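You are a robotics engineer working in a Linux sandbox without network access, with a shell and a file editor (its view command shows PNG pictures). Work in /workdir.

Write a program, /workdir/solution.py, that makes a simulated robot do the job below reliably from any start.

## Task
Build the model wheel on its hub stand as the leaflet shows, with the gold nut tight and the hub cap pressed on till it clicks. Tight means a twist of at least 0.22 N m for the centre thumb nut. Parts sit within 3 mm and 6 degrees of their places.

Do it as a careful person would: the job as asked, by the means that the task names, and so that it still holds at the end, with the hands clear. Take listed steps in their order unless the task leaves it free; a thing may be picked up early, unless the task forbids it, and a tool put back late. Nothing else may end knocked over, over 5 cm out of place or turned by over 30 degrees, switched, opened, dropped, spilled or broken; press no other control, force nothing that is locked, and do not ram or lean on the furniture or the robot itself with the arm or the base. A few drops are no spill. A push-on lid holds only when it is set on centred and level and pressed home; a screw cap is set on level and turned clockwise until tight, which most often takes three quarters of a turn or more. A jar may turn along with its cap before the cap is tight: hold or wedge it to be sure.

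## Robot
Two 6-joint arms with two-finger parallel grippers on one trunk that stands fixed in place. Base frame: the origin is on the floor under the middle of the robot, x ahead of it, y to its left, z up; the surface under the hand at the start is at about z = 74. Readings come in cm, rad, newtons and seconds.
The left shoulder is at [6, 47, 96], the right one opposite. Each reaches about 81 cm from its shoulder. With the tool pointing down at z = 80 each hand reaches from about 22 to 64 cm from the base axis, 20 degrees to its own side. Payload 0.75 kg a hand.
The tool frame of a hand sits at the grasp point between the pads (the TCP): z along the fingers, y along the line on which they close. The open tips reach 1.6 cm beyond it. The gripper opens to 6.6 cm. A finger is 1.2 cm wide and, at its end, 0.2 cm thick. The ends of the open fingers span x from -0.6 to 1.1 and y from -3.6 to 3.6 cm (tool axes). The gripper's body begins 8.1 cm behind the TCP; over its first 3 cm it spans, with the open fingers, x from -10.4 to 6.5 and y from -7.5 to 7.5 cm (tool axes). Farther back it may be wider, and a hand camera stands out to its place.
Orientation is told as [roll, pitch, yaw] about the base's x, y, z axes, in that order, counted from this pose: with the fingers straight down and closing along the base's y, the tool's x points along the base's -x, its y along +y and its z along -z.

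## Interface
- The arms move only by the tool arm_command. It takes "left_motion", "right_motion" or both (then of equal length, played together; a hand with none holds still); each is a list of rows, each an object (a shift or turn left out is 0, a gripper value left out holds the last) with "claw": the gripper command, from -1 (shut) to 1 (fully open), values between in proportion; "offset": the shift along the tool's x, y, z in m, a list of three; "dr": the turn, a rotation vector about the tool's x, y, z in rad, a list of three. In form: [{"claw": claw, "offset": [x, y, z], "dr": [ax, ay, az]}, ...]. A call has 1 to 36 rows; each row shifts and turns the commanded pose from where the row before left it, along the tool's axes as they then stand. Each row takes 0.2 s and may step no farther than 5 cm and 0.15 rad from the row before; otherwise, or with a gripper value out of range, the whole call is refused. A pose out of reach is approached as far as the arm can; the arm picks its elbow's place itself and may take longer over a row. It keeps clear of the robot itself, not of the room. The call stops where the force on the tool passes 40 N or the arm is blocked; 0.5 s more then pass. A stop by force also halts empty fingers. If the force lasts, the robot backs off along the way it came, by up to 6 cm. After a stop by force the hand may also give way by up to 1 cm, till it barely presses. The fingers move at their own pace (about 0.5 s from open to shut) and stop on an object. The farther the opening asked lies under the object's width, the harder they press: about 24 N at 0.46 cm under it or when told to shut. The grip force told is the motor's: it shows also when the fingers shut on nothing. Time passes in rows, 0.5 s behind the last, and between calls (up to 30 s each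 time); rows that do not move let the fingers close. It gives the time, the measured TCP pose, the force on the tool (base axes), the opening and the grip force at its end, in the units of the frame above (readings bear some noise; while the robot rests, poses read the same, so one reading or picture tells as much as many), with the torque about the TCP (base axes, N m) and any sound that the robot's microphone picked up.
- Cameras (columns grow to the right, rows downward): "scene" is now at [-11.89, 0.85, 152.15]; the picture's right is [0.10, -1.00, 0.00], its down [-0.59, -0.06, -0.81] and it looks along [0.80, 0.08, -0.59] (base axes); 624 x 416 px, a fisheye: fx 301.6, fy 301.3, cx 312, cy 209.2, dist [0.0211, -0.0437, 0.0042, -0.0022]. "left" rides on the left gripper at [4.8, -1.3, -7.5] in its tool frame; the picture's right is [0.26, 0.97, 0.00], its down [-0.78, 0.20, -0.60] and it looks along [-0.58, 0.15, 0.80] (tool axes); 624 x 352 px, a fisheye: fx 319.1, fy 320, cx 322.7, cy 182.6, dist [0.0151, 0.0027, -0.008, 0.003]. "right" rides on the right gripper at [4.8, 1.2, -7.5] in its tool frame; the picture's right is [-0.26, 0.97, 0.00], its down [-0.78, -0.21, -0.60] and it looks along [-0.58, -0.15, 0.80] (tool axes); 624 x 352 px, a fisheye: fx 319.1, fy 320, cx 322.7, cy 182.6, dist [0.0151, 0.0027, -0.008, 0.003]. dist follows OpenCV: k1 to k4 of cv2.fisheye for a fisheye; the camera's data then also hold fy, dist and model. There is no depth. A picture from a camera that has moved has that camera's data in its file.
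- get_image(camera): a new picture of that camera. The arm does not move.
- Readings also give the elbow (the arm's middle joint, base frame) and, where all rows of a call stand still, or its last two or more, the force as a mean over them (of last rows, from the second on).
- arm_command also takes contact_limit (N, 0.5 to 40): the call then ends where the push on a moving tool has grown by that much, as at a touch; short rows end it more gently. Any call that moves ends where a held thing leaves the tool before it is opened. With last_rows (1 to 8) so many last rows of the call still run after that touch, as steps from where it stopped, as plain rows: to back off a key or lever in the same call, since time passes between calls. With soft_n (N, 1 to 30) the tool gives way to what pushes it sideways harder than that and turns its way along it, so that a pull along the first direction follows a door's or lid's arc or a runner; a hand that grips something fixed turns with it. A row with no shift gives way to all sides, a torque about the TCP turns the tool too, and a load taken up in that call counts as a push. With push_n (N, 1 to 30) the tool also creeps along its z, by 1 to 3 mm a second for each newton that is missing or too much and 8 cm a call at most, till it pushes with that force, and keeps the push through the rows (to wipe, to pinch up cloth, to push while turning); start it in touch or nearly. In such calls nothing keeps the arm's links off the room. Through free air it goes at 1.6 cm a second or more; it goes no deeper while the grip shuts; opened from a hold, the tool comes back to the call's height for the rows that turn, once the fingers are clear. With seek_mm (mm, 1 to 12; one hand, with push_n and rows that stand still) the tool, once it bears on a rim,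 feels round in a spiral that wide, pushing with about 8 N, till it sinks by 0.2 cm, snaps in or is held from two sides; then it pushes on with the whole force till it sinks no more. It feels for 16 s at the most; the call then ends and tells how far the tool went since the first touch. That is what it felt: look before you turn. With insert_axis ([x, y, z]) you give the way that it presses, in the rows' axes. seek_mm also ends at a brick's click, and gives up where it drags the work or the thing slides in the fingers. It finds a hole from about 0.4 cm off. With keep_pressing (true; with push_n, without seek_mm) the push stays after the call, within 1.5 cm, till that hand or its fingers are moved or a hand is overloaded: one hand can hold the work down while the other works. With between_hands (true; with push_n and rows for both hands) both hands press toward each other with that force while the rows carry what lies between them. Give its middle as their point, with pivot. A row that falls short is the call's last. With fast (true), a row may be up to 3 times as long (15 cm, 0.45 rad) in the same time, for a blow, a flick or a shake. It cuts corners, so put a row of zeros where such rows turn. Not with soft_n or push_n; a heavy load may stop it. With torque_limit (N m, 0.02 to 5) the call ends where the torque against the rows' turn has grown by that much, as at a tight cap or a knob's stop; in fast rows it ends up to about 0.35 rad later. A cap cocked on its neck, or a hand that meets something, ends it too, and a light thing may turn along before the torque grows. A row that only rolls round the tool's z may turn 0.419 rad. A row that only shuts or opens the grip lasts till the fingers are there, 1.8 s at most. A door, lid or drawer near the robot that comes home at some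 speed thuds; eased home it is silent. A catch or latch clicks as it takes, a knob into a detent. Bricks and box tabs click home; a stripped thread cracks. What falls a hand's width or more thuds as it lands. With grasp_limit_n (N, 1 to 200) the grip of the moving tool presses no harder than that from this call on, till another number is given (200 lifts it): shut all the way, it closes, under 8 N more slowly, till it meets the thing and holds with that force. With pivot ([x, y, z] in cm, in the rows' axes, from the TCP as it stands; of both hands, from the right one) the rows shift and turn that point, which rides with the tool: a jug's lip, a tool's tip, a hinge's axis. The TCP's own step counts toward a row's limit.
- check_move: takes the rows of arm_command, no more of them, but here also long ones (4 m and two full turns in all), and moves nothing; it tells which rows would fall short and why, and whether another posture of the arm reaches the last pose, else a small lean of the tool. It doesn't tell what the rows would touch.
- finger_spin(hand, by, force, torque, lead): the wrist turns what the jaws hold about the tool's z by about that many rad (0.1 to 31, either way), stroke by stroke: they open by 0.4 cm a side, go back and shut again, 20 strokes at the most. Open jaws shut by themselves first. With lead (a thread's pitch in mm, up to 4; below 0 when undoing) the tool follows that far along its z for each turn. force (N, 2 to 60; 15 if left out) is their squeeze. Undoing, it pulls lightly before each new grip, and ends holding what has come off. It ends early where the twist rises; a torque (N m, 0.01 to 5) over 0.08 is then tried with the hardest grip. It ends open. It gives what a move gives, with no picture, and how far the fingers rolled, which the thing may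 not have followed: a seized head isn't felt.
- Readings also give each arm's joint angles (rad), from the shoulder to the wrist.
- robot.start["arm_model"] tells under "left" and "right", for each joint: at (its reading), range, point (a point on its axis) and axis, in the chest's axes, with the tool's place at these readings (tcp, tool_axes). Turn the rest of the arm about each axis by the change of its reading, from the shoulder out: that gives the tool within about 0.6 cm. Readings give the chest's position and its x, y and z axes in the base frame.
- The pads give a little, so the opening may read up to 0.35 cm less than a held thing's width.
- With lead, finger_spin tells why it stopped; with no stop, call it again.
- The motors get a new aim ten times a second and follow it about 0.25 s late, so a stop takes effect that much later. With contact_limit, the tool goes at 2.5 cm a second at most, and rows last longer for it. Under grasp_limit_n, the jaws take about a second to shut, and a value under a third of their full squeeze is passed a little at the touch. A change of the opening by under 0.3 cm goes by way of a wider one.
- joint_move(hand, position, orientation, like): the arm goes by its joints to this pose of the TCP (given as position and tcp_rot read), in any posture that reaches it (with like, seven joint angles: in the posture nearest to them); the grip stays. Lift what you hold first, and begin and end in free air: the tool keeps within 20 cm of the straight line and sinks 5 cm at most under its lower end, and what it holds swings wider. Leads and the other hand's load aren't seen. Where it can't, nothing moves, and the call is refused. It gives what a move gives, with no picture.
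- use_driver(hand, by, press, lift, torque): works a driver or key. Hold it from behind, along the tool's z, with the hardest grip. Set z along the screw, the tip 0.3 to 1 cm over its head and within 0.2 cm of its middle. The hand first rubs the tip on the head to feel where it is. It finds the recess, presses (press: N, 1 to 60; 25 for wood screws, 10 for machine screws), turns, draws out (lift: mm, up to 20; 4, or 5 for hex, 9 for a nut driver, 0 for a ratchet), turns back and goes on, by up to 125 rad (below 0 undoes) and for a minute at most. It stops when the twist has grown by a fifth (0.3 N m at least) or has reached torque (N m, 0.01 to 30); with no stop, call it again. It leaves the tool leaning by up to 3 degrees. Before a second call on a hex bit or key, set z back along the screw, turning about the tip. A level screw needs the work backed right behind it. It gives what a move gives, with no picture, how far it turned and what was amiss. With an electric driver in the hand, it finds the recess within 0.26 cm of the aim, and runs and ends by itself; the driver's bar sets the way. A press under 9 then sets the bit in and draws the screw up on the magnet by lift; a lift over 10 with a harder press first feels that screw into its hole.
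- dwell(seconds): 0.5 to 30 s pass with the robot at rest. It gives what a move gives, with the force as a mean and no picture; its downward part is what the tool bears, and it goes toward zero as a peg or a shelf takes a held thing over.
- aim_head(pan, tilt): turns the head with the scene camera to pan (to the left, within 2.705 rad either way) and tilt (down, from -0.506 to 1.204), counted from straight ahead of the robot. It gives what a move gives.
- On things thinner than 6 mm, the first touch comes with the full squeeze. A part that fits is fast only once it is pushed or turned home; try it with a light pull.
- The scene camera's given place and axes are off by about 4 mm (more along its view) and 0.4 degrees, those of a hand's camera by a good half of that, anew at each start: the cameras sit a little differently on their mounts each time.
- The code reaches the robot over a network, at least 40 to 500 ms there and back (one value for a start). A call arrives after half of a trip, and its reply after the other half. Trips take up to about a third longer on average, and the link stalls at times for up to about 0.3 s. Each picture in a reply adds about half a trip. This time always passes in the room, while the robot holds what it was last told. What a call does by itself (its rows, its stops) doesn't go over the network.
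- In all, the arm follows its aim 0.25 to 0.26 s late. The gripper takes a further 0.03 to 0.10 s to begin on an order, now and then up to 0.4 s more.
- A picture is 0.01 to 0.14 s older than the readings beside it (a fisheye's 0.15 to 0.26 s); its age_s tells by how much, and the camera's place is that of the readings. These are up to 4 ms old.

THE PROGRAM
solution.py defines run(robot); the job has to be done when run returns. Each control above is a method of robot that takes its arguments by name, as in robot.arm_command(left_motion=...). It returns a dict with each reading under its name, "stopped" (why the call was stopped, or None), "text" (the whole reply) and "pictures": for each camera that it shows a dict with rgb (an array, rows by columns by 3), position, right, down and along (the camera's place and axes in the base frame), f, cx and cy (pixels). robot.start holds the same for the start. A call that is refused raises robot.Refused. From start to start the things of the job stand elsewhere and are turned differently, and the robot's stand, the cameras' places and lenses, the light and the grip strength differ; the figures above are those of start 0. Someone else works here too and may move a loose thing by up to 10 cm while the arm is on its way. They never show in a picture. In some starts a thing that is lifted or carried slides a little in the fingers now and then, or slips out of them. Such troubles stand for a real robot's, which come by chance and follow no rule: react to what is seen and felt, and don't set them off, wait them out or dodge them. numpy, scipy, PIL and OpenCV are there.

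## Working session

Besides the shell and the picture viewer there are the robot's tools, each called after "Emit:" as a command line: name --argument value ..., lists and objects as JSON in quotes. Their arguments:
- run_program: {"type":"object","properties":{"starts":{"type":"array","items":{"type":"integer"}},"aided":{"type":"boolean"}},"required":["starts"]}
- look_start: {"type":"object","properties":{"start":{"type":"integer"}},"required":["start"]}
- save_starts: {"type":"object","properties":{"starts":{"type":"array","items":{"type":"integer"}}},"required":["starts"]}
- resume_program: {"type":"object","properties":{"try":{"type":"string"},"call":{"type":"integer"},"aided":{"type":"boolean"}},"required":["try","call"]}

Start 0 reads:
time_s: 0.0
left_position: [38.29, 16.46, 96.58]
left_tcp_rot: [0.009, 0.011, -0.005]
left_force: [0.9, -0.5, 0.2]
left_wrist_torque: [-0.02, 0.0, 0.02]
left_width: 6.6
left_finger_force: 0.2
left_joint angles: [0.757, 0.33, 0.0, 1.44, 0.002, 1.388, 0.75]
left_elbow: [17.1, 36.51, 122.49]
right_position: [31.49, -16.03, 104.19]
right_tcp_rot: [-0.011, 0.007, 0.004]
right_force: [0.4, -0.6, -0.7]
right_wrist_torque: [0.02, -0.03, 0.0]
right_width: 6.6
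right_finger_force: 0.0
right_joint angles: [0.883, 0.148, 0.0, 1.443, 0.0, 1.562, 0.878]
right_elbow: [12.6, -39.01, 124.79]
chest position: [-0.01, -0.0, 96.01]
chest axes: [[1.0, 0.0, 0.0], [0.0, 1.0, 0.0], [0.0, 0.0, 1.0]]
head pan, tilt: [0.096, 0.628]
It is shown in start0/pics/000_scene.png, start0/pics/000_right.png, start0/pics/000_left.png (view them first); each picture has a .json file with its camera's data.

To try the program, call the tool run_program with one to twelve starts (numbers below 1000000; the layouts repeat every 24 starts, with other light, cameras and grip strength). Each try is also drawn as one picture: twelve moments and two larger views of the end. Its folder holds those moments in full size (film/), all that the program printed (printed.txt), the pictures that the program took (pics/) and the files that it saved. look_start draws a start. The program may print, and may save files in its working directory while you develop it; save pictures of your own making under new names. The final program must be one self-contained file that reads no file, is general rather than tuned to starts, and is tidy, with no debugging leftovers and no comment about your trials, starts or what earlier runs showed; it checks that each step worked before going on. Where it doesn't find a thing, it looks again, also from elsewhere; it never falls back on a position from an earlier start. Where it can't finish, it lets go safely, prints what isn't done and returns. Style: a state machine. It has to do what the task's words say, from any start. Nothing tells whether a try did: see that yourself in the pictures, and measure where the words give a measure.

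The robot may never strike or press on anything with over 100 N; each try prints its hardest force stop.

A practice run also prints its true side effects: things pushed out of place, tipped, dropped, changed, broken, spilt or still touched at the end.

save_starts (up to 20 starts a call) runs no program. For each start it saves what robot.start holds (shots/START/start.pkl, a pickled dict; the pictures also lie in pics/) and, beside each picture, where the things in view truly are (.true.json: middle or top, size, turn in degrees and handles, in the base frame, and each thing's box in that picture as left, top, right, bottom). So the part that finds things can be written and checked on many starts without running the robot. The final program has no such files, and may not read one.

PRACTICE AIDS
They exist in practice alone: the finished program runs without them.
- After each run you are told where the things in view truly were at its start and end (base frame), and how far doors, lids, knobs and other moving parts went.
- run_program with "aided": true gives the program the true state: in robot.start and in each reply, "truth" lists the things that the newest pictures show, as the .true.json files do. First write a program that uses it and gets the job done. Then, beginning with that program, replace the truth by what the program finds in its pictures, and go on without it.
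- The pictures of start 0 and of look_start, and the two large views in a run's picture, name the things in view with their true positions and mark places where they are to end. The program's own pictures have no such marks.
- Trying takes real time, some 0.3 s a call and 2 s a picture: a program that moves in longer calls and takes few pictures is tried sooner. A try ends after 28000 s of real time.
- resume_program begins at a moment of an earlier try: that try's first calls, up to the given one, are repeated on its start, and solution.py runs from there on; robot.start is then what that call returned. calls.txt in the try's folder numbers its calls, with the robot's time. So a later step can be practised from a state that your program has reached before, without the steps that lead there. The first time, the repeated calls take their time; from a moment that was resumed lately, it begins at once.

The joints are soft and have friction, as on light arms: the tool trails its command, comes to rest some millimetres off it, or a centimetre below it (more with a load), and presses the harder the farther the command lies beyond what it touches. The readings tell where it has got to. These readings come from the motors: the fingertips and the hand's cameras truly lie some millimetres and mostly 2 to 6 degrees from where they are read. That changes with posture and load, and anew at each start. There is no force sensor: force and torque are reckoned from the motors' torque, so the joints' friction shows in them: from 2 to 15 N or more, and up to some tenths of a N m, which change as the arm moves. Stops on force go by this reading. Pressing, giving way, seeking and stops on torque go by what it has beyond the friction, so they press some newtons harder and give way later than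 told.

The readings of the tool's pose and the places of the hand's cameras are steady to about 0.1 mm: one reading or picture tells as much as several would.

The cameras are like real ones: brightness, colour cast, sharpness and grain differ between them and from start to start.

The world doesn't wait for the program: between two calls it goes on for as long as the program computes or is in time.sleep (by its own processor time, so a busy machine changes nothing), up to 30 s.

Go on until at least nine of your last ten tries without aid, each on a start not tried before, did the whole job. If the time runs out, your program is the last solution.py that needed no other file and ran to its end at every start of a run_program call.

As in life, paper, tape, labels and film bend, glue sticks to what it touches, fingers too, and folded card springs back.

```bash
cd /workdir; ls -laR . | head -60; for f in start0/pics/*.json; do echo $f; cat $f; echo; done; nproc; free -g; python3 -c "import cv2, numpy, scipy; print(cv2.__version__, numpy.__version__, scipy.__version__)"
```

```text
.:
total 16
drwxr-xr-x  4 agent agent 4096 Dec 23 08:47 .
drwxr-xr-x 22 root  root  4096 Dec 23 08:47 ..
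drwxr-xr-x  2 agent agent 4096 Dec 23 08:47 pics
drwxr-xr-x  3 agent agent 4096 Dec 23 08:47 start0

./pics:
total 8
drwxr-xr-x 2 agent agent 4096 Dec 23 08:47 .
drwxr-xr-x 4 agent agent 4096 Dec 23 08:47 ..

./start0:
total 12
drwxr-xr-x 3 agent agent 4096 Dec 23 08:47 .
drwxr-xr-x 4 agent agent 4096 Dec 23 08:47 ..
drwxr-xr-x 2 agent agent 4096 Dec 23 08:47 pics

./start0/pics:
total 1000
drwxr-xr-x 2 agent agent   4096 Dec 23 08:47 .
drwxr-xr-x 3 agent agent   4096 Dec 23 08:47 ..
-rw-r--r-- 1 agent agent    268 Jan  1  1970 000_left.json
-rw-r--r-- 1 agent agent 350420 Jan  1  1970 000_left.png
-rw-r--r-- 1 agent agent    273 Jan  1  1970 000_right.json
-rw-r--r-- 1 agent agent 320211 Jan  1  1970 000_right.png
-rw-r--r-- 1 agent agent    272 Jan  1  1970 000_scene.json
-rw-r--r-- 1 agent agent 327228 Jan  1  1970 000_scene.png
start0/pics/000_left.json
{"position": [33.59, 15.11, 104.21], "right": [-0.2507, 0.968, 0.0127], "down": [0.7829, 0.1951, 0.5907], "along": [0.5693, 0.158, -0.8068], "f": 319.1, "cx": 322.7, "cy": 182.6, "fy": 320.0, "dist": [0.0151, 0.0027, -0.008, 0.003], "model": "fisheye", "age_s": 0.178}
start0/pics/000_right.json
{"position": [26.74, -14.74, 111.65], "right": [0.2517, 0.9677, -0.0102], "down": [0.7807, -0.1968, 0.5931], "along": [0.5719, -0.1572, -0.8051], "f": 319.1, "cx": 322.7, "cy": 182.6, "fy": 320.0, "dist": [0.0151, 0.0027, -0.008, 0.003], "model": "fisheye", "age_s": 0.211}
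start0/pics/000_scene.json
{"position": [-11.89, 0.85, 152.15], "right": [0.0956, -0.9954, 0.0], "down": [-0.5857, -0.0562, -0.8085], "along": [0.8048, 0.0773, -0.5884], "f": 301.6, "cx": 312.0, "cy": 209.2, "fy": 301.3, "dist": [0.0211, -0.0437, 0.0042, -0.0022], "model": "fisheye", "age_s": 0.22}
2
               total        used        free      shared  buff/cache   available
Mem:               3           0           3           0           0           3
Swap:              0           0           0
4.12.0 2.3.5 1.16.1
```

View /workdir/start0/pics/000_scene.png

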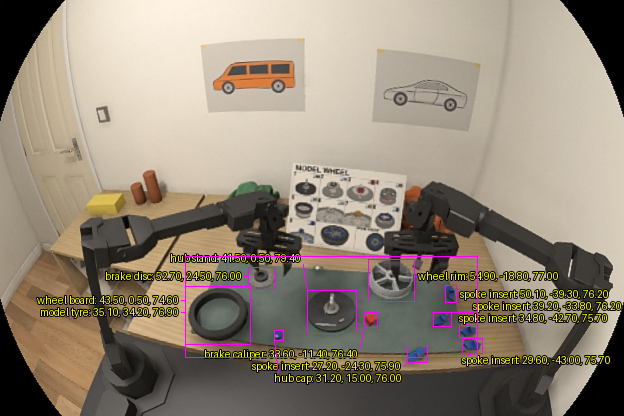

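View /workdir/start0/pics/000_right.png

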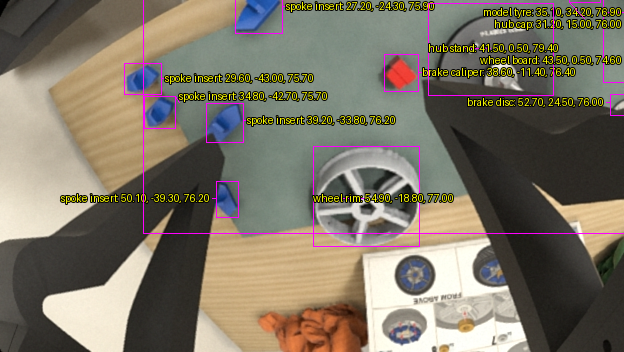

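View /workdir/start0/pics/000_left.png

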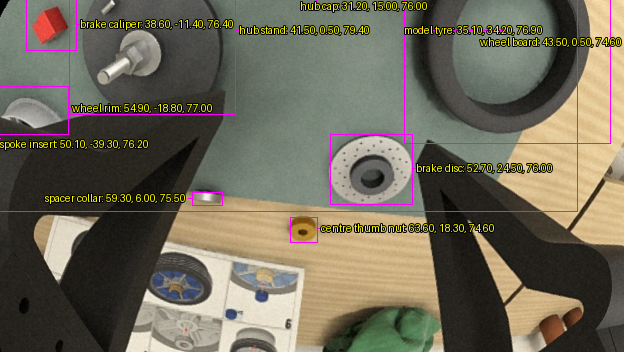

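Emit:
save_starts --starts '[0,1,2,3,4,5,6,7,8,9,10,11]'

```text
shots/0: start.pkl, pics/000_scene.true.json, pics/000_right.true.json, pics/000_left.true.json
shots/1: start.pkl, pics/000_scene.true.json, pics/000_right.true.json, pics/000_left.true.json
shots/2: start.pkl, pics/000_scene.true.json, pics/000_right.true.json, pics/000_left.true.json
shots/3: start.pkl, pics/000_scene.true.json, pics/000_right.true.json, pics/000_left.true.json
shots/4: start.pkl, pics/000_scene.true.json, pics/000_right.true.json, pics/000_left.true.json
shots/5: start.pkl, pics/000_scene.true.json, pics/000_right.true.json, pics/000_left.true.json
shots/6: start.pkl, pics/000_scene.true.json, pics/000_right.true.json, pics/000_left.true.json
shots/7: start.pkl, pics/000_scene.true.json, pics/000_right.true.json, pics/000_left.true.json
shots/8: start.pkl, pics/000_scene.true.json, pics/000_right.true.json, pics/000_left.true.json
shots/9: start.pkl, pics/000_scene.true.json, pics/000_right.true.json, pics/000_left.true.json
shots/10: start.pkl, pics/000_scene.true.json, pics/000_right.true.json, pics/000_left.true.json
shots/11: start.pkl, pics/000_scene.true.json, pics/000_right.true.json, pics/000_left.true.json
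```

Emit:
save_starts --starts '[12,13,14,15,16,17,18,19,20,21,22,23]'

```text
shots/12: start.pkl, pics/000_scene.true.json, pics/000_right.true.json, pics/000_left.true.json
shots/13: start.pkl, pics/000_scene.true.json, pics/000_right.true.json, pics/000_left.true.json
shots/14: start.pkl, pics/000_scene.true.json, pics/000_right.true.json, pics/000_left.true.json
shots/15: start.pkl, pics/000_scene.true.json, pics/000_right.true.json, pics/000_left.true.json
shots/16: start.pkl, pics/000_scene.true.json, pics/000_right.true.json, pics/000_left.true.json
shots/17: start.pkl, pics/000_scene.true.json, pics/000_right.true.json, pics/000_left.true.json
shots/18: start.pkl, pics/000_scene.true.json, pics/000_right.true.json, pics/000_left.true.json
shots/19: start.pkl, pics/000_scene.true.json, pics/000_right.true.json, pics/000_left.true.json
shots/20: start.pkl, pics/000_scene.true.json, pics/000_right.true.json, pics/000_left.true.json
shots/21: start.pkl, pics/000_scene.true.json, pics/000_right.true.json, pics/000_left.true.json
shots/22: start.pkl, pics/000_scene.true.json, pics/000_right.true.json, pics/000_left.true.json
shots/23: start.pkl, pics/000_scene.true.json, pics/000_right.true.json, pics/000_left.true.json
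```

```bash
cd /workdir; ls shots/0 shots/0/pics; cat shots/0/pics/000_scene.true.json; echo; python3 -c "
import pickle
d=pickle.load(open('shots/0/start.pkl','rb'))
for k,v in d.items():
    if k=='pictures':
        for c,p in v.items():
            print(c,{a:(b.shape if hasattr(b,'shape') and len(b.shape)==3 else b) for a,b in p.items()})
    else: print(repr(k),repr(v))
"
```

```text
shots/0:
pics
start.pkl

shots/0/pics:
000_left.json
000_left.png
000_left.true.json
000_right.json
000_right.png
000_right.true.json
000_scene.json
000_scene.png
000_scene.true.json
{"time_s": 0.0, "things": [{"name": "brake disc", "centre": [52.7, 24.5, 76.0], "size": [9.2, 9.2, 1.6], "yaw": -10.0, "tilt": 0, "foot_top_z": [75.2, 76.8], "box": [248, 267, 275, 289]}, {"name": "brake caliper", "centre": [38.6, -11.4, 76.4], "size": [2.5, 2.8, 2.4], "yaw": 120.0, "tilt": 0, "foot_top_z": [75.2, 77.5], "box": [364, 312, 377, 327]}, {"name": "wheel rim", "centre": [54.9, -18.8, 77.0], "size": [15.2, 15.2, 3.6], "yaw": 119.0, "tilt": 0, "foot_top_z": [75.2, 78.8], "box": [368, 259, 414, 301]}, {"name": "model tyre", "centre": [35.1, 34.2, 76.9], "size": [18.4, 18.4, 3.4], "yaw": 173.0, "tilt": 0, "foot_top_z": [75.2, 78.6], "box": [185, 286, 250, 344]}, {"name": "spacer collar", "centre": [59.3, 6.0, 75.5], "size": [3.6, 3.6, 0.9], "yaw": 145.0, "tilt": 42, "foot_top_z": [73.6, 77.5]}, {"name": "spoke insert", "centre": [50.1, -39.3, 76.2], "size": [2.8, 6.9, 2.1], "yaw": -93.0, "tilt": 0, "foot_top_z": [75.2, 77.3], "box": [445, 285, 456, 302]}, {"name": "spoke insert", "centre": [29.6, -43.0, 75.7], "size": [2.8, 6.9, 2.1], "yaw": 1.0, "tilt": 13, "foot_top_z": [73.9, 77.5], "box": [462, 338, 482, 353]}, {"name": "spoke insert", "centre": [27.2, -24.3, 75.9], "size": [2.8, 6.9, 2.1], "yaw":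 -142.0, "tilt": 28, "foot_top_z": [73.6, 78.3], "box": [407, 345, 427, 362]}, {"name": "spoke insert", "centre": [34.8, -42.7, 75.7], "size": [2.8, 6.9, 2.1], "yaw": 16.0, "tilt": 14, "foot_top_z": [73.8, 77.6], "box": [459, 325, 477, 337]}, {"name": "spoke insert", "centre": [39.2, -33.8, 76.2], "size": [2.8, 6.9, 2.1], "yaw": -154.0, "tilt": 0, "foot_top_z": [75.2, 77.3], "box": [433, 312, 451, 326]}, {"name": "centre thumb nut", "centre": [63.6, 18.3, 74.6], "size": [3.5, 3.5, 1.3], "yaw": -162.0, "tilt": 0, "foot_top_z": [74.0, 75.3]}, {"name": "hub cap", "centre": [31.2, 15.0, 76.0], "size": [2.5, 2.5, 1.6], "yaw": 19.0, "tilt": 0, "foot_top_z": [75.2, 76.7], "box": [274, 330, 283, 340]}, {"name": "hub stand", "centre": [41.5, 0.5, 79.4], "size": [15.0, 15.0, 8.4], "yaw": -90.0, "tilt": 0, "foot_top_z": [75.2, 83.6], "box": [307, 290, 356, 333]}, {"name": "wheel board", "centre": [43.5, 0.5, 74.6], "size": [82.0, 31.0, 1.2], "yaw": -90.0, "tilt": 0, "foot_top_z": [74.0, 75.2], "box": [185, 256, 477, 357]}]}
'stopped' None
'text' 'time_s: 0.0\nleft_position: [38.29, 16.46, 96.58]\nleft_tcp_rot: [0.009, 0.011, -0.005]\nleft_force: [0.9, -0.5, 0.2]\nleft_wrist_torque: [-0.02, 0.0, 0.02]\nleft_width: 6.6\nleft_finger_force: 0.2\nleft_joint angles: [0.757, 0.33, 0.0, 1.44, 0.002, 1.388, 0.75]\nleft_elbow: [17.1, 36.51, 122.49]\nright_position: [31.49, -16.03, 104.19]\nright_tcp_rot: [-0.011, 0.007, 0.004]\nright_force: [0.4, -0.6, -0.7]\nright_wrist_torque: [0.02, -0.03, 0.0]\nright_width: 6.6\nright_finger_force: 0.0\nright_joint angles: [0.883, 0.148, 0.0, 1.443, 0.0, 1.562, 0.878]\nright_elbow: [12.6, -39.01, 124.79]\nchest position: [-0.01, -0.0, 96.01]\nchest axes: [[1.0, 0.0, 0.0], [0.0, 1.0, 0.0], [0.0, 0.0, 1.0]]\nhead pan, tilt: [0.096, 0.628]'
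'time_s' 0.0
'left_position' [38.29, 16.46, 96.58]
'left_tcp_rot' [0.009, 0.011, -0.005]
'left_force' [0.9, -0.5, 0.2]
'left_wrist_torque' [-0.02, 0.0, 0.02]
'left_width' 6.6
'left_finger_force' 0.2
'left_joint angles' [0.757, 0.33, 0.0, 1.44, 0.002, 1.388, 0.75]
'left_elbow' [17.1, 36.51, 122.49]
'right_position' [31.49, -16.03, 104.19]
'right_tcp_rot' [-0.011, 0.007, 0.004]
'right_force' [0.4, -0.6, -0.7]
'right_wrist_torque' [0.02, -0.03, 0.0]
'right_width' 6.6
'right_finger_force' 0.0
'right_joint angles' [0.883, 0.148, 0.0, 1.443, 0.0, 1.562, 0.878]
'right_elbow' [12.6, -39.01, 124.79]
'chest position' [-0.01, -0.0, 96.01]
'chest axes' [[1.0, 0.0, 0.0], [0.0, 1.0, 0.0], [0.0, 0.0, 1.0]]
'head pan, tilt' [0.096, 0.628]
scene {'position': array([-11.89,   0.85, 152.15]), 'right': array([ 0.0956, -0.9954,  0.    ]), 'down': array([-0.5857, -0.0562, -0.8085]), 'along': array([ 0.8048,  0.0773, -0.5884]), 'f': 301.6, 'cx': 312.0, 'cy': 209.2, 'fy': 301.3, 'dist': array([ 0.0211, -0.0437,  0.0042, -0.0022]), 'model': 'fisheye', 'age_s': 0.22, 'rgb': (416, 624, 3)}
right {'position': array([ 26.74, -14.74, 111.65]), 'right': array([ 0.2517,  0.9677, -0.0102]), 'down': array([ 0.7807, -0.1968,  0.5931]), 'along': array([ 0.5719, -0.1572, -0.8051]), 'f': 319.1, 'cx': 322.7, 'cy': 182.6, 'fy': 320.0, 'dist': array([ 0.0151,  0.0027, -0.008 ,  0.003 ]), 'model': 'fisheye', 'age_s': 0.211, 'rgb': (352, 624, 3)}
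left {'position': array([ 33.59,  15.11, 104.21]), 'right': array([-0.2507,  0.968 ,  0.0127]), 'down': array([0.7829, 0.1951, 0.5907]), 'along': array([ 0.5693,  0.158 , -0.8068]), 'f': 319.1, 'cx': 322.7, 'cy': 182.6, 'fy': 320.0, 'dist': array([ 0.0151,  0.0027, -0.008 ,  0.003 ]), 'model': 'fisheye', 'age_s': 0.178, 'rgb': (352, 624, 3)}
'arm_model' {'left': {'at': [0.7573, 0.32934, 0.0, 1.44042, 0.00122, 1.38666, 0.75067], 'range': [[-3.05433, 3.05433], [-1.81514, 1.22173], [0.0, 0.0], [0.03491, 3.10669], [-3.05433, 3.05433], [-1.8326, 2.19911], [-3.05433, 3.05433]], 'point': [[6.0, 47.0, -4.8], [6.0, 47.0, 0.0], [6.0, 47.0, 0.0], [17.15, 36.46, 26.46], [31.39, 22.99, 22.51], [38.52, 16.26, 20.53], [38.39, 16.36, 10.05]], 'axis': [[0.0, 0.0, -1.0], [0.687, 0.7267, 0.0], [0.0, 0.0, 0.0], [0.687, 0.7267, 0.0], [-0.7123, 0.6734, 0.1978], [0.6868, 0.7268, -0.0011], [0.0117, -0.0095, 0.9999]], 'slides': [False, False, False, False, False, False, False], 'tcp': [38.29, 16.45, 0.56], 'tool_axes': [[-0.9999, 0.0057, 0.0109], [0.0058, 0.9999, 0.0094], [-0.0109, 0.0095, -0.9999]]}, 'right': {'at': [0.88226, 0.1487, 0.0, 1.44356, 0.00017, 1.56207, 0.8772], 'range': [[-3.05433, 3.05433], [-1.81514, 1.22173], [0.0, 0.0], [0.03491, 3.10669], [-3.05433, 3.05433], [-1.8326, 2.19911], [-3.05433, 3.05433]], 'point': [[6.0, -47.0, -4.81], [6.0, -47.0, 0.0], [6.0, -47.0, 0.0], [12.57, -39.02, 28.79], [25.27, -23.58, 28.36], [31.62, -15.86, 28.14], [31.54, -15.96, 17.67]], 'axis': [[0.0, 0.0, 1.0], [-0.7722, 0.6354, 0.0], [0.0, 0.0, 0.0], [-0.7722, 0.6354, 0.0], [0.6353, 0.772, -0.0215], [-0.7722, 0.6354, 0.0002], [-0.0082, -0.0097, -0.9999]], 'slides': [False, False, False, False, False, False, False], 'tcp': [31.47, -16.05, 8.17], 'tool_axes': [[-1.0, -0.0043, 0.0075], [-0.0044, 0.9999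, -0.0097], [-0.0074, -0.0097, -0.9999]]}}
```

```bash
cd /workdir; mkdir -p v; python3 -c "
import pickle,cv2,numpy as np
ims=[]
for s in range(24):
    d=pickle.load(open(f'shots/{s}/start.pkl','rb'))
    im=d['pictures']['scene']['rgb'][:,:,::-1].copy()
    cv2.putText(im,str(s),(5,20),0,0.7,(0,255,255),2)
    ims.append(im)
for k in range(4):
    a=ims[k*6:k*6+6]
    cv2.imwrite(f'v/sc{k}.png',np.vstack([np.hstack(a[:3]),np.hstack(a[3:])]))
d=pickle.load(open(f'shots/0/start.pkl','rb'))
im=d['pictures']['scene']['rgb'][:,:,::-1]
cv2.imwrite('v/leaf.png',cv2.resize(im[150:370,170:500],None,fx=5,fy=5,interpolation=cv2.INTER_CUBIC))
"
```

```text
(no output)
```

View /workdir/v/leaf.png

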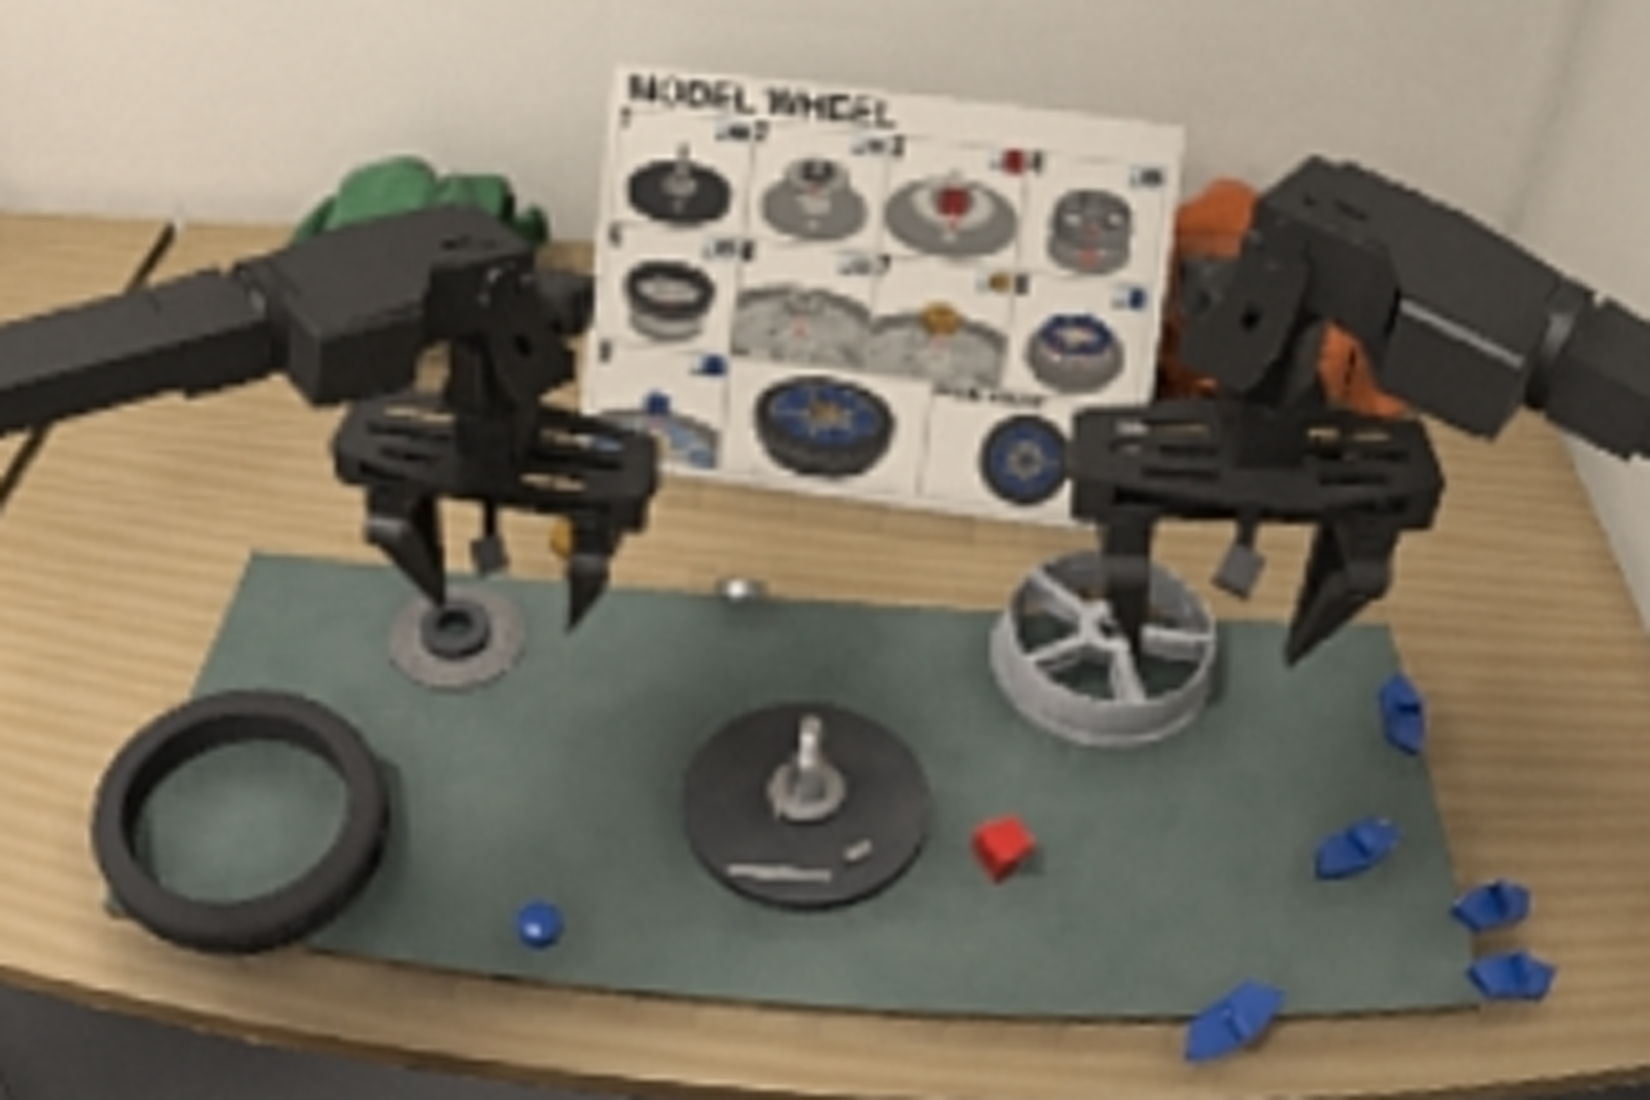

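View /workdir/v/sc0.png

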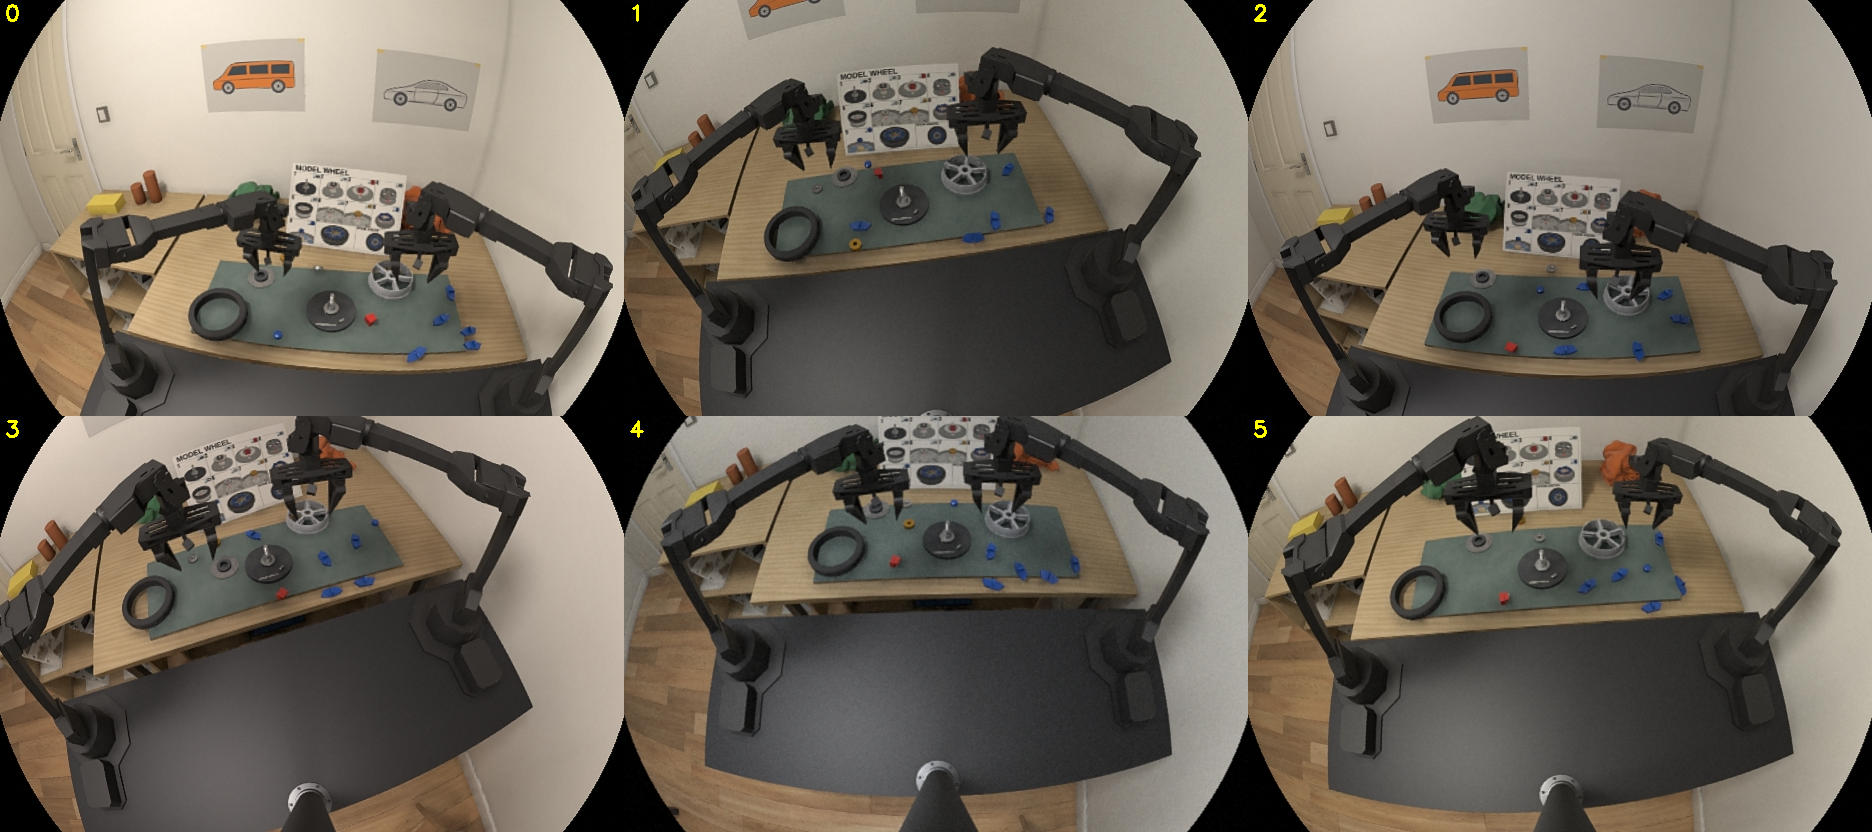

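```bash
cd /workdir; python3 -c "
import json,pickle
for s in range(24):
    T={}
    for c in ['scene','left','right']:
        for t in json.load(open(f'shots/{s}/pics/000_{c}.true.json'))['things']:
            T[(t['name'],tuple(t['centre']))]=t
    print('==',s, '; '.join('%s %s y%d%s'%(k[0].split()[-1],list(k[1]),t['yaw'],' T%d'%t['tilt'] if t['tilt'] else '') for k,t in sorted(T.items())))
sz=set()
for s in range(24):
    for t in json.load(open(f'shots/{s}/pics/000_scene.true.json'))['things']: sz.add((t['name'],tuple(t['size']),tuple(sorted(t.keys()))))
for x in sorted(sz): print(x)
"
```

```text
== 0 caliper [38.6, -11.4, 76.4] y120; disc [52.7, 24.5, 76.0] y-10; nut [63.6, 18.3, 74.6] y-162; cap [31.2, 15.0, 76.0] y19; stand [41.5, 0.5, 79.4] y-90; tyre [35.1, 34.2, 76.9] y173; collar [59.3, 6.0, 75.5] y145 T42; insert [27.2, -24.3, 75.9] y-142 T28; insert [29.6, -43.0, 75.7] y1 T13; insert [34.8, -42.7, 75.7] y16 T14; insert [39.2, -33.8, 76.2] y-154; insert [50.1, -39.3, 76.2] y-93; board [43.5, 0.5, 74.6] y-90; rim [54.9, -18.8, 77.0] y119
== 1 caliper [54.9, 7.9, 76.4] y-85; disc [56.5, 19.7, 76.0] y3; nut [29.3, 15.5, 75.8] y-71; cap [61.5, 11.6, 74.8] y-131; stand [41.5, 0.5, 79.4] y-90; tyre [35.4, 35.7, 76.9] y-93; collar [52.5, 29.0, 75.6] y95; insert [26.7, -17.8, 75.6] y178 T34; insert [31.3, -43.5, 75.0] y67; insert [31.4, -25.3, 76.2] y82; insert [35.6, 14.1, 76.2] y-8; insert [50.7, -35.2, 76.2] y47; board [43.5, 0.5, 74.6] y-90; rim [50.0, -20.0, 77.0] y-90
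== 2 caliper [29.5, 14.7, 76.4] y-22; disc [56.4, 28.5, 76.0] y92; nut [63.0, -8.7, 74.6] y-68; cap [52.3, 8.1, 76.0] y-108; stand [41.5, 0.5, 79.4] y-90; tyre [39.0, 31.0, 76.9] y-90; collar [63.4, 5.0, 74.4] y100; insert [29.5, -20.9, 76.2] y96; insert [30.1, -0.4, 76.2] y-173; insert [39.8, -36.2, 76.2] y-17; insert [50.1, -33.4, 76.2] y26; insert [54.2, -7.0, 76.2] y-175; board [43.5, 0.5, 74.6] y-90; rim [50.0, -20.0, 77.0] y-90
== 3 caliper [33.2, -10.3, 76.4] y41; disc [50.4, 4.1, 76.0] y94; nut [62.0, 5.3, 75.8] y-25; cap [52.8, -49.6, 76.0] y91; stand [46.5, -9.5, 79.4] y-90; tyre [45.5, 30.6, 76.9] y177; collar [58.2, 14.0, 75.6] y98; insert [30.5, -24.3, 75.0] y179; insert [30.8, -35.4, 75.0] y-7; insert [42.4, -26.6, 76.2] y-83; insert [46.4, -39.1, 76.2] y75; insert [60.7, -7.7, 76.2] y131; board [48.5, -9.5, 74.6] y-90; rim [62.0, -27.6, 77.0] y-90
== 4 caliper [37.9, 10.9, 76.4] y69; disc [61.8, 19.0, 76.0] y123; nut [53.3, 7.4, 75.8] y155; cap [63.1, -7.7, 76.0] y-139; stand [46.5, -4.5, 79.4] y-90; tyre [43.3, 30.0, 76.9] y81; collar [63.4, 8.6, 75.6] y-41; insert [30.5, -17.1, 75.0] y-21; insert [32.3, -34.4, 76.0] y-32 T32; insert [34.4, -25.8, 76.2] y105; insert [37.5, -44.7, 76.2] y86; insert [41.6, -17.6, 76.2] y74; board [48.5, -4.5, 74.6] y-90; rim [55.0, -25.0, 77.0] y-90
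== 5 caliper [31.2, 11.9, 76.4] y97; disc [54.7, 21.0, 76.0] y-6; nut [64.2, 7.3, 74.6] y-45; cap [39.2, -31.6, 76.0] y-49; stand [41.5, 0.5, 79.4] y-90; tyre [36.1, 39.5, 76.9] y-12; collar [54.0, 0.9, 75.6] y85; insert [26.1, -30.4, 75.0] y11; insert [32.8, -41.7, 75.7] y105 T29; insert [33.7, -12.1, 76.2] y37; insert [37.2, -22.3, 76.2] y-146; insert [51.5, -39.3, 76.2] y-103; board [43.5, 0.5, 74.6] y-90; rim [51.4, -19.3, 77.0] y75
== 6 caliper [39.4, -2.5, 76.4] y-1; disc [68.9, 18.0, 76.0] y28; nut [70.9, -18.5, 74.6] y90; cap [38.4, -26.6, 76.0] y176; stand [51.5, 0.5, 79.4] y-90; tyre [45.8, 31.7, 76.9] y-157; collar [35.6, 14.1, 74.4] y-45; insert [34.8, -19.7, 75.0] y-173; insert [37.5, -9.6, 76.1] y95 T20; insert [42.3, -21.2, 76.2] y-100; insert [47.0, -44.8, 75.0] y149; insert [57.2, -42.6, 75.7] y37 T16; board [53.5, 0.5, 74.6] y-90; rim [57.8, -25.4, 77.0] y2
== 7 caliper [52.3, 11.1, 76.4] y114; disc [61.6, 19.5, 76.0] y79; nut [30.2, 6.2, 74.6] y20; cap [35.8, -3.6, 76.0] y-38; stand [46.5, 0.5, 79.4] y-90; tyre [40.1, 31.5, 76.9] y-14; collar [58.4, 29.0, 75.6] y-48; insert [30.9, -13.7, 75.0] y160; insert [31.8, -38.9, 75.6] y176 T36; insert [39.4, -28.4, 76.2] y77; insert [59.3, -3.7, 76.2] y-77; insert [61.3, -30.1, 76.2] y-79; board [48.5, 0.5, 74.6] y-90; rim [54.3, -17.1, 77.0] y-177
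== 8 caliper [54.3, -7.2, 76.4] y-131; disc [52.0, 19.0, 76.0] y-90; nut [31.0, -16.1, 75.8] y81; cap [51.3, 26.8, 76.0] y-149; stand [41.5, 0.5, 79.4] y-90; tyre [39.0, 31.0, 76.9] y-90; collar [37.8, -14.2, 75.6] y-137; insert [32.6, -32.4, 76.2] y-157; insert [35.7, -43.4, 75.0] y-77; insert [40.0, -24.2, 76.2] y-30; insert [42.3, -36.1, 76.2] y62; insert [55.3, -35.0, 76.2] y-129; board [43.5, 0.5, 74.6] y-90; leaflet [77.0, 0.4, 87.3] y-88; rim [53.5, -19.5, 77.0] y-166
== 9 caliper [61.6, -10.1, 76.4] y-58; disc [64.8, 11.7, 75.8] y-88 T13; nut [31.3, -5.2, 75.2] y-19 T21; cap [28.9, 0.9, 74.8] y-173 T180; stand [46.5, -4.5, 79.4] y-90; tyre [48.7, 34.6, 76.9] y146; collar [33.1, 8.3, 75.6] y-108; insert [29.8, -21.2, 75.0] y-169; insert [32.0, -32.5, 76.0] y-114 T19; insert [40.9, -42.5, 76.2] y-179; insert [44.0, -18.6, 76.2] y-64; insert [55.0, -44.5, 76.2] y12; board [48.5, -4.5, 74.6] y-90; rim [61.8, -26.1, 77.0] y-2
== 10 caliper [30.9, 14.6, 74.8] y-7 T56; disc [50.5, 11.9, 76.0] y-125; nut [35.3, -23.5, 75.8] y28; cap [44.5, -18.3, 76.0] y-62; stand [46.5, -4.5, 79.4] y-90; tyre [48.4, 32.6, 76.9] y149; collar [63.6, 9.0, 75.6] y-27; insert [30.0, -14.8, 75.0] y-176; insert [33.7, 0.7, 76.2] y-34; insert [37.2, -49.9, 75.0] y29; insert [42.7, -35.7, 76.2] y-171; insert [60.3, -39.4, 76.2] y29; board [48.5, -4.5, 74.6] y-90; rim [61.4, -21.5, 77.0] y-180
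== 11 caliper [35.8, 13.5, 76.4] y-122; disc [60.0, 10.3, 76.0] y21; nut [46.3, 20.0, 75.8] y81; cap [67.5, -21.3, 74.8] y-92; stand [46.5, -4.5, 79.4] y-90; tyre [45.4, 34.9, 76.9] y161; collar [59.7, -7.6, 75.6] y42; insert [31.6, -26.6, 75.9] y-71 T17; insert [34.1, -9.3, 76.2] y167; insert [36.0, -18.8, 76.2] y50; insert [52.3, -48.4, 75.0] y-90 T127; insert [62.5, -30.8, 76.2] y-37; board [48.5, -4.5, 74.6] y-90; rim [49.2, -23.2, 77.0] y176
== 12 caliper [43.8, 15.5, 76.4] y-37; disc [63.9, 21.1, 76.0] y-100; nut [39.5, -24.3, 75.8] y-39; cap [41.4, -38.6, 76.0] y14; stand [46.5, -4.5, 79.4] y-90; tyre [44.6, 31.3, 76.9] y-96; collar [47.6, -21.9, 75.6] y128; insert [30.8, -14.2, 75.0] y5; insert [31.9, -47.4, 75.0] y-169; insert [35.4, -36.0, 76.2] y-143; insert [37.6, -17.0, 76.2] y-81; insert [67.2, -11.0, 75.0] y41; board [48.5, -4.5, 74.6] y-90; rim [62.8, -27.1, 77.0] y-2
== 13 caliper [30.6, -0.1, 76.4] y-170; disc [45.3, 14.8, 76.0] y83; nut [28.6, -8.3, 75.8] y70; cap [60.9, -9.5, 74.8] y-160; stand [41.5, 0.5, 79.4] y-90; tyre [43.8, 37.8, 76.9] y-60; collar [58.3, 4.1, 75.6] y-19; insert [26.8, -25.4, 75.6] y177 T36; insert [34.5, -28.0, 76.2] y-176; insert [36.2, -14.8, 76.2] y142; insert [42.0, -44.5, 75.0] y172; insert [50.0, -41.9, 75.9] y-145 T18; board [43.5, 0.5, 74.6] y-90; rim [52.1, -22.7, 77.0] y-31
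== 14 caliper [43.6, 12.2, 76.4] y-113; disc [58.4, 26.4, 76.0] y-104; nut [53.0, 16.6, 75.8] y-122; cap [29.4, 9.6, 76.0] y-145; stand [41.5, 0.5, 79.4] y-90; tyre [39.0, 31.0, 76.9] y-90; collar [64.3, 6.2, 74.4] y96; insert [27.5, -32.1, 76.1] y-70 T25; insert [28.4, -3.7, 76.2] y164; insert [37.9, -15.9, 76.2] y11; insert [40.0, -43.4, 75.0] y68; insert [51.8, -39.9, 76.2] y99; board [43.5, 0.5, 74.6] y-90; rim [53.2, -21.9, 77.0] y36
== 15 caliper [61.0, 7.8, 74.8] y-86 T56; disc [55.9, 20.6, 76.0] y7; nut [28.3, 6.3, 75.8] y47; cap [55.5, 1.9, 76.0] y136; stand [41.5, 0.5, 79.4] y-90; tyre [36.3, 39.2, 76.9] y96; collar [28.3, 15.0, 75.6] y56; insert [28.1, -5.3, 76.2] y-141; insert [28.7, -20.5, 76.2] y-126; insert [36.9, -31.6, 76.2] y127; insert [37.3, -41.7, 75.9] y-141 T20; insert [55.2, -33.1, 76.2] y-51; board [43.5, 0.5, 74.6] y-90; rim [50.0, -20.0, 77.0] y-90
== 16 caliper [38.9, -14.6, 76.4] y82; disc [56.0, 28.7, 76.0] y51; nut [60.2, -2.1, 75.3] y-78 T26; cap [61.8, 5.4, 74.8] y91; stand [41.5, 0.5, 79.4] y-90; tyre [36.4, 38.3, 76.9] y-180; collar [52.0, 14.0, 75.6] y147; insert [26.0, -26.7, 75.0] y15; insert [29.1, -35.1, 76.2] y-82; insert [37.8, -41.6, 75.6] y-95 T38; insert [46.8, -33.4, 76.2] y2; insert [55.7, -33.0, 76.2] y9; board [43.5, 0.5, 74.6] y-90; rim [50.0, -20.0, 77.0] y-90
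== 17 caliper [46.9, 7.2, 76.4] y52; disc [62.9, 19.8, 76.0] y148; nut [35.1, 8.0, 75.8] y-180; cap [39.3, -20.6, 76.0] y-72; stand [46.5, -4.5, 79.4] y-90; tyre [39.4, 30.1, 76.9] y20; collar [56.0, 8.8, 75.6] y23; insert [31.8, 1.2, 75.6] y167 T35; insert [33.8, -9.0, 76.2] y25; insert [37.8, -33.7, 76.2] y-27; insert [44.2, -44.0, 76.2] y-29; insert [58.0, -38.3, 76.2] y62; board [48.5, -4.5, 74.6] y-90; rim [54.7, -22.8, 77.0] y175
== 18 caliper [60.5, 3.2, 75.2] y50; disc [56.8, 28.3, 76.0] y144; nut [56.4, -6.1, 75.8] y-98; cap [40.0, 17.1, 76.0] y-104; stand [41.5, 0.5, 79.4] y-90; tyre [35.2, 38.4, 76.9] y69; collar [43.5, 22.8, 75.6] y123; insert [28.4, -2.0, 76.2] y-50; insert [31.3, -20.6, 76.2] y134; insert [34.2, -11.5, 76.2] y51; insert [42.6, -36.7, 76.2] y-101; insert [42.7, -44.3, 75.0] y139; board [43.5, 0.5, 74.6] y-90; rim [51.3, -20.0, 77.0] y103
== 19 caliper [36.1, 1.5, 76.4] y-24; disc [65.0, 10.0, 75.8] y-157 T13; nut [64.7, -6.7, 75.5] y169 T34; cap [40.5, 6.4, 76.0] y-174; stand [46.5, -4.5, 79.4] y-90; tyre [41.9, 32.8, 76.9] y-61; collar [61.0, 22.7, 75.6] y-105; insert [30.9, -41.5, 75.6] y150 T23; insert [33.4, 12.1, 76.2] y-93; insert [42.0, -44.0, 76.2] y-9; insert [45.9, -28.6, 76.2] y-171; insert [50.0, -48.1, 75.0] y126; board [48.5, -4.5, 74.6] y-90; rim [59.0, -26.2, 77.0] y-104
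== 20 caliper [55.8, 26.5, 76.4] y98; disc [59.3, 11.9, 76.0] y-179; nut [36.6, 10.5, 75.8] y102; cap [34.1, 4.3, 76.0] y77; stand [46.5, -4.5, 79.4] y-90; tyre [41.3, 28.1, 76.9] y-6; collar [61.2, -3.0, 75.6] y70; insert [30.1, -29.0, 75.0] y5; insert [30.3, -15.2, 75.0] y168; insert [36.7, -48.8, 75.0] y140; insert [46.5, -36.9, 76.2] y65; insert [53.5, -46.6, 75.9] y-148 T19; board [48.5, -4.5, 74.6] y-90; rim [55.0, -25.0, 77.0] y-90
== 21 caliper [39.4, 8.2, 76.4] y-37; disc [66.4, 16.6, 76.0] y-78; nut [35.8, -1.3, 74.6] y71; cap [61.1, -30.4, 76.0] y-66; stand [51.5, 0.5, 79.4] y-90; tyre [43.7, 35.2, 76.9] y175; collar [53.0, 19.3, 75.6] y-157; insert [36.0, -37.1, 75.0] y-4; insert [40.8, -28.0, 76.2] y148; insert [41.1, -15.2, 76.2] y138; insert [42.0, -44.1, 75.0] y-105; insert [53.0, -35.6, 76.2] y146; board [53.5, 0.5, 74.6] y-90; rim [57.6, -19.3, 77.0] y85
== 22 caliper [49.7, 12.2, 76.4] y90; disc [62.8, 16.2, 76.0] y39; nut [62.0, 2.3, 75.8] y151; cap [36.4, 7.6, 76.0] y94; stand [46.5, -4.5, 79.4] y-90; tyre [44.0, 26.0, 76.9] y-90; collar [34.4, -5.2, 75.6] y75; insert [30.3, -19.6, 75.0] y-156; insert [35.1, -48.0, 75.0] y-74; insert [36.6, -30.6, 76.2] y-81; insert [40.8, -17.4, 76.2] y-127; insert [56.0, -45.2, 76.2] y-118; board [48.5, -4.5, 74.6] y-90; rim [55.0, -26.8, 77.0] y-89
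== 23 caliper [31.0, 15.8, 76.4] y-34; disc [52.0, 19.0, 76.0] y-90; nut [62.5, 16.0, 74.6] y21; cap [54.8, 7.0, 76.0] y64; stand [41.5, 0.5, 79.4] y-90; tyre [34.6, 34.1, 76.9] y-4; collar [53.0, 31.1, 75.6] y167; insert [30.2, -33.2, 76.2] y-8; insert [34.0, -21.4, 76.2] y-95; insert [40.1, -40.3, 76.2] y130; insert [50.5, -31.3, 76.2] y95; insert [52.8, -36.7, 76.2] y-94; board [43.5, 0.5, 74.6] y-90; rim [54.9, -19.3, 77.0] y168
('brake caliper', (2.5, 2.8, 2.4), ('box', 'centre', 'foot_top_z', 'name', 'size', 'tilt', 'yaw'))
('brake disc', (9.2, 9.2, 1.6), ('box', 'centre', 'foot_top_z', 'name', 'size', 'tilt', 'yaw'))
('brake disc', (9.2, 9.2, 1.6), ('centre', 'foot_top_z', 'name', 'size', 'tilt', 'yaw'))
('centre thumb nut', (3.5, 3.5, 1.3), ('box', 'centre', 'foot_top_z', 'name', 'size', 'tilt', 'yaw'))
('centre thumb nut', (3.5, 3.5, 1.3), ('centre', 'foot_top_z', 'name', 'size', 'tilt', 'yaw'))
('hub cap', (2.5, 2.5, 1.6), ('box', 'centre', 'foot_top_z', 'name', 'size', 'tilt', 'yaw'))
('hub cap', (2.5, 2.5, 1.6), ('centre', 'foot_top_z', 'name', 'size', 'tilt', 'yaw'))
('hub stand', (15.0, 15.0, 8.4), ('box', 'centre', 'foot_top_z', 'name', 'size', 'tilt', 'yaw'))
('model tyre', (18.4, 18.4, 3.4), ('box', 'centre', 'foot_top_z', 'name', 'size', 'tilt', 'yaw'))
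('spacer collar', (3.6, 3.6, 0.9), ('box', 'centre', 'foot_top_z', 'name', 'size', 'tilt', 'yaw'))
('spacer collar', (3.6, 3.6, 0.9), ('centre', 'foot_top_z', 'name', 'size', 'tilt', 'yaw'))
('spoke insert', (2.8, 6.9, 2.1), ('box', 'centre', 'foot_top_z', 'name', 'size', 'tilt', 'yaw'))
('spoke insert', (2.8, 6.9, 2.1), ('centre', 'foot_top_z', 'name', 'size', 'tilt', 'yaw'))
('wheel board', (82.0, 31.0, 1.2), ('box', 'centre', 'foot_top_z', 'name', 'size', 'tilt', 'yaw'))
('wheel leaflet', (42.0, 19.3, 26.5), ('box', 'centre', 'foot_top_z', 'name', 'size', 'tilt', 'yaw'))
('wheel rim', (15.2, 15.2, 3.6), ('box', 'centre', 'foot_top_z', 'name', 'size', 'tilt', 'yaw'))
```

Emit:
look_start --start 1

```text
time_s: 0.0
left_position: [37.09, 19.18, 101.74]
left_tcp_rot: [0.011, 0.01, -0.002]
left_force: [-0.9, 0.5, 0.5]
left_wrist_torque: [0.02, 0.0, -0.01]
left_width: 6.6
left_finger_force: 0.1
left_joint angles: [0.73, 0.213, 0.0, 1.436, 0.0, 1.508, 0.726]
left_elbow: [15.0, 38.91, 124.09]
right_position: [30.57, -17.67, 106.22]
right_tcp_rot: [-0.008, 0.01, 0.005]
right_force: [-0.5, -1.2, -0.3]
right_wrist_torque: [0.03, 0.0, 0.0]
right_width: 6.6
right_finger_force: 0.0
right_joint angles: [0.873, 0.086, 0.0, 1.457, 0.003, 1.611, 0.867]
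right_elbow: [11.49, -40.5, 125.4]
chest position: [0.01, -0.0, 95.98]
chest axes: [[1.0, 0.0004, 0.0], [-0.0004, 1.0, 0.0], [0.0, 0.0, 1.0]]
head pan, tilt: [-0.154, 0.948]
pictures: runs/003_start1/pics/000_scene.png, runs/003_start1/pics/000_right.png, runs/003_start1/pics/000_left.png
```

```bash
cd /workdir; cat > solution.py <<'EOF'
import numpy as np, os, sys, pickle
from scipy.spatial.transform import Rotation as Ro
R0=np.diag([-1.,1,-1])
def rot(rpy): return Ro.from_euler('xyz',rpy).as_matrix()@R0
def run(robot):
    print(os.getcwd(), os.listdir('.'), os.path.exists('/workdir/v'), sys.version, os.cpu_count())
    print([a for a in dir(robot) if not a.startswith('_')])
    st={'r':robot.start}
    def pose(h):
        r=st['r']; return np.array(r[h+'_position']),rot(r[h+'_tcp_rot'])
    def go(h,p,rpy,claw=None):
        p0,Ra=pose(h); Rb=rot(rpy); p=np.array(p,float)
        rv=Ro.from_matrix(Ra.T@Rb).as_rotvec()
        n=int(max(1,np.ceil(np.linalg.norm(p-p0)/3),np.ceil(np.linalg.norm(rv)/0.12)))
        rows=[];R=Ra
        for i in range(n):
            rows.append({'offset':list(R.T@(p-p0)/n/100),'dr':list(rv/n)})
            if claw is not None: rows[-1]['claw']=claw
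            R=R@Ro.from_rotvec(rv/n).as_matrix()
        r=robot.arm_command(**{h+'_motion':rows}); st['r']=r
        print('go',h,p,rpy,'->',r[h+'_position'],r[h+'_tcp_rot'],r[h+'_force'],r['stopped'],r['time_s'],list(r['pictures']))
        return r
    r=go('right',[30,-35,100],[0,0,0]); print(r['text']); print(r.keys())
    r=go('left',[50,10,100],[0,-0.4,0])
    for p in ([62,12,99],[62,0,99],[62,-10,99],[59,-10,91],[59,0,91],[59,12,91]):
        r=go('left',p,[0,-0.4,0])
        r=robot.get_image(camera='left')
    print(r['text'])
    r=go('left',[45,10,100],[0,0,0])
    for i in range(3):
        r=robot.arm_command(left_motion=[{}]); print(r['left_position'],r['left_tcp_rot'],r['time_s'])
    for i in range(6):
        r=robot.arm_command(left_motion=[{'offset':[0.001,0,0]}]); print(r['left_position'],r['left_tcp_rot'],r['left_force'],r['time_s'])
    for i in range(6):
        r=robot.arm_command(left_motion=[{'offset':[0,0,-0.002]}]); print(r['left_position'],r['left_tcp_rot'],r['left_force'],r['time_s'])
    r=robot.check_move(left_motion=[{'offset':[-0.5,0,0.1]}]); print(r)
EOF
```

```text
(no output)
```

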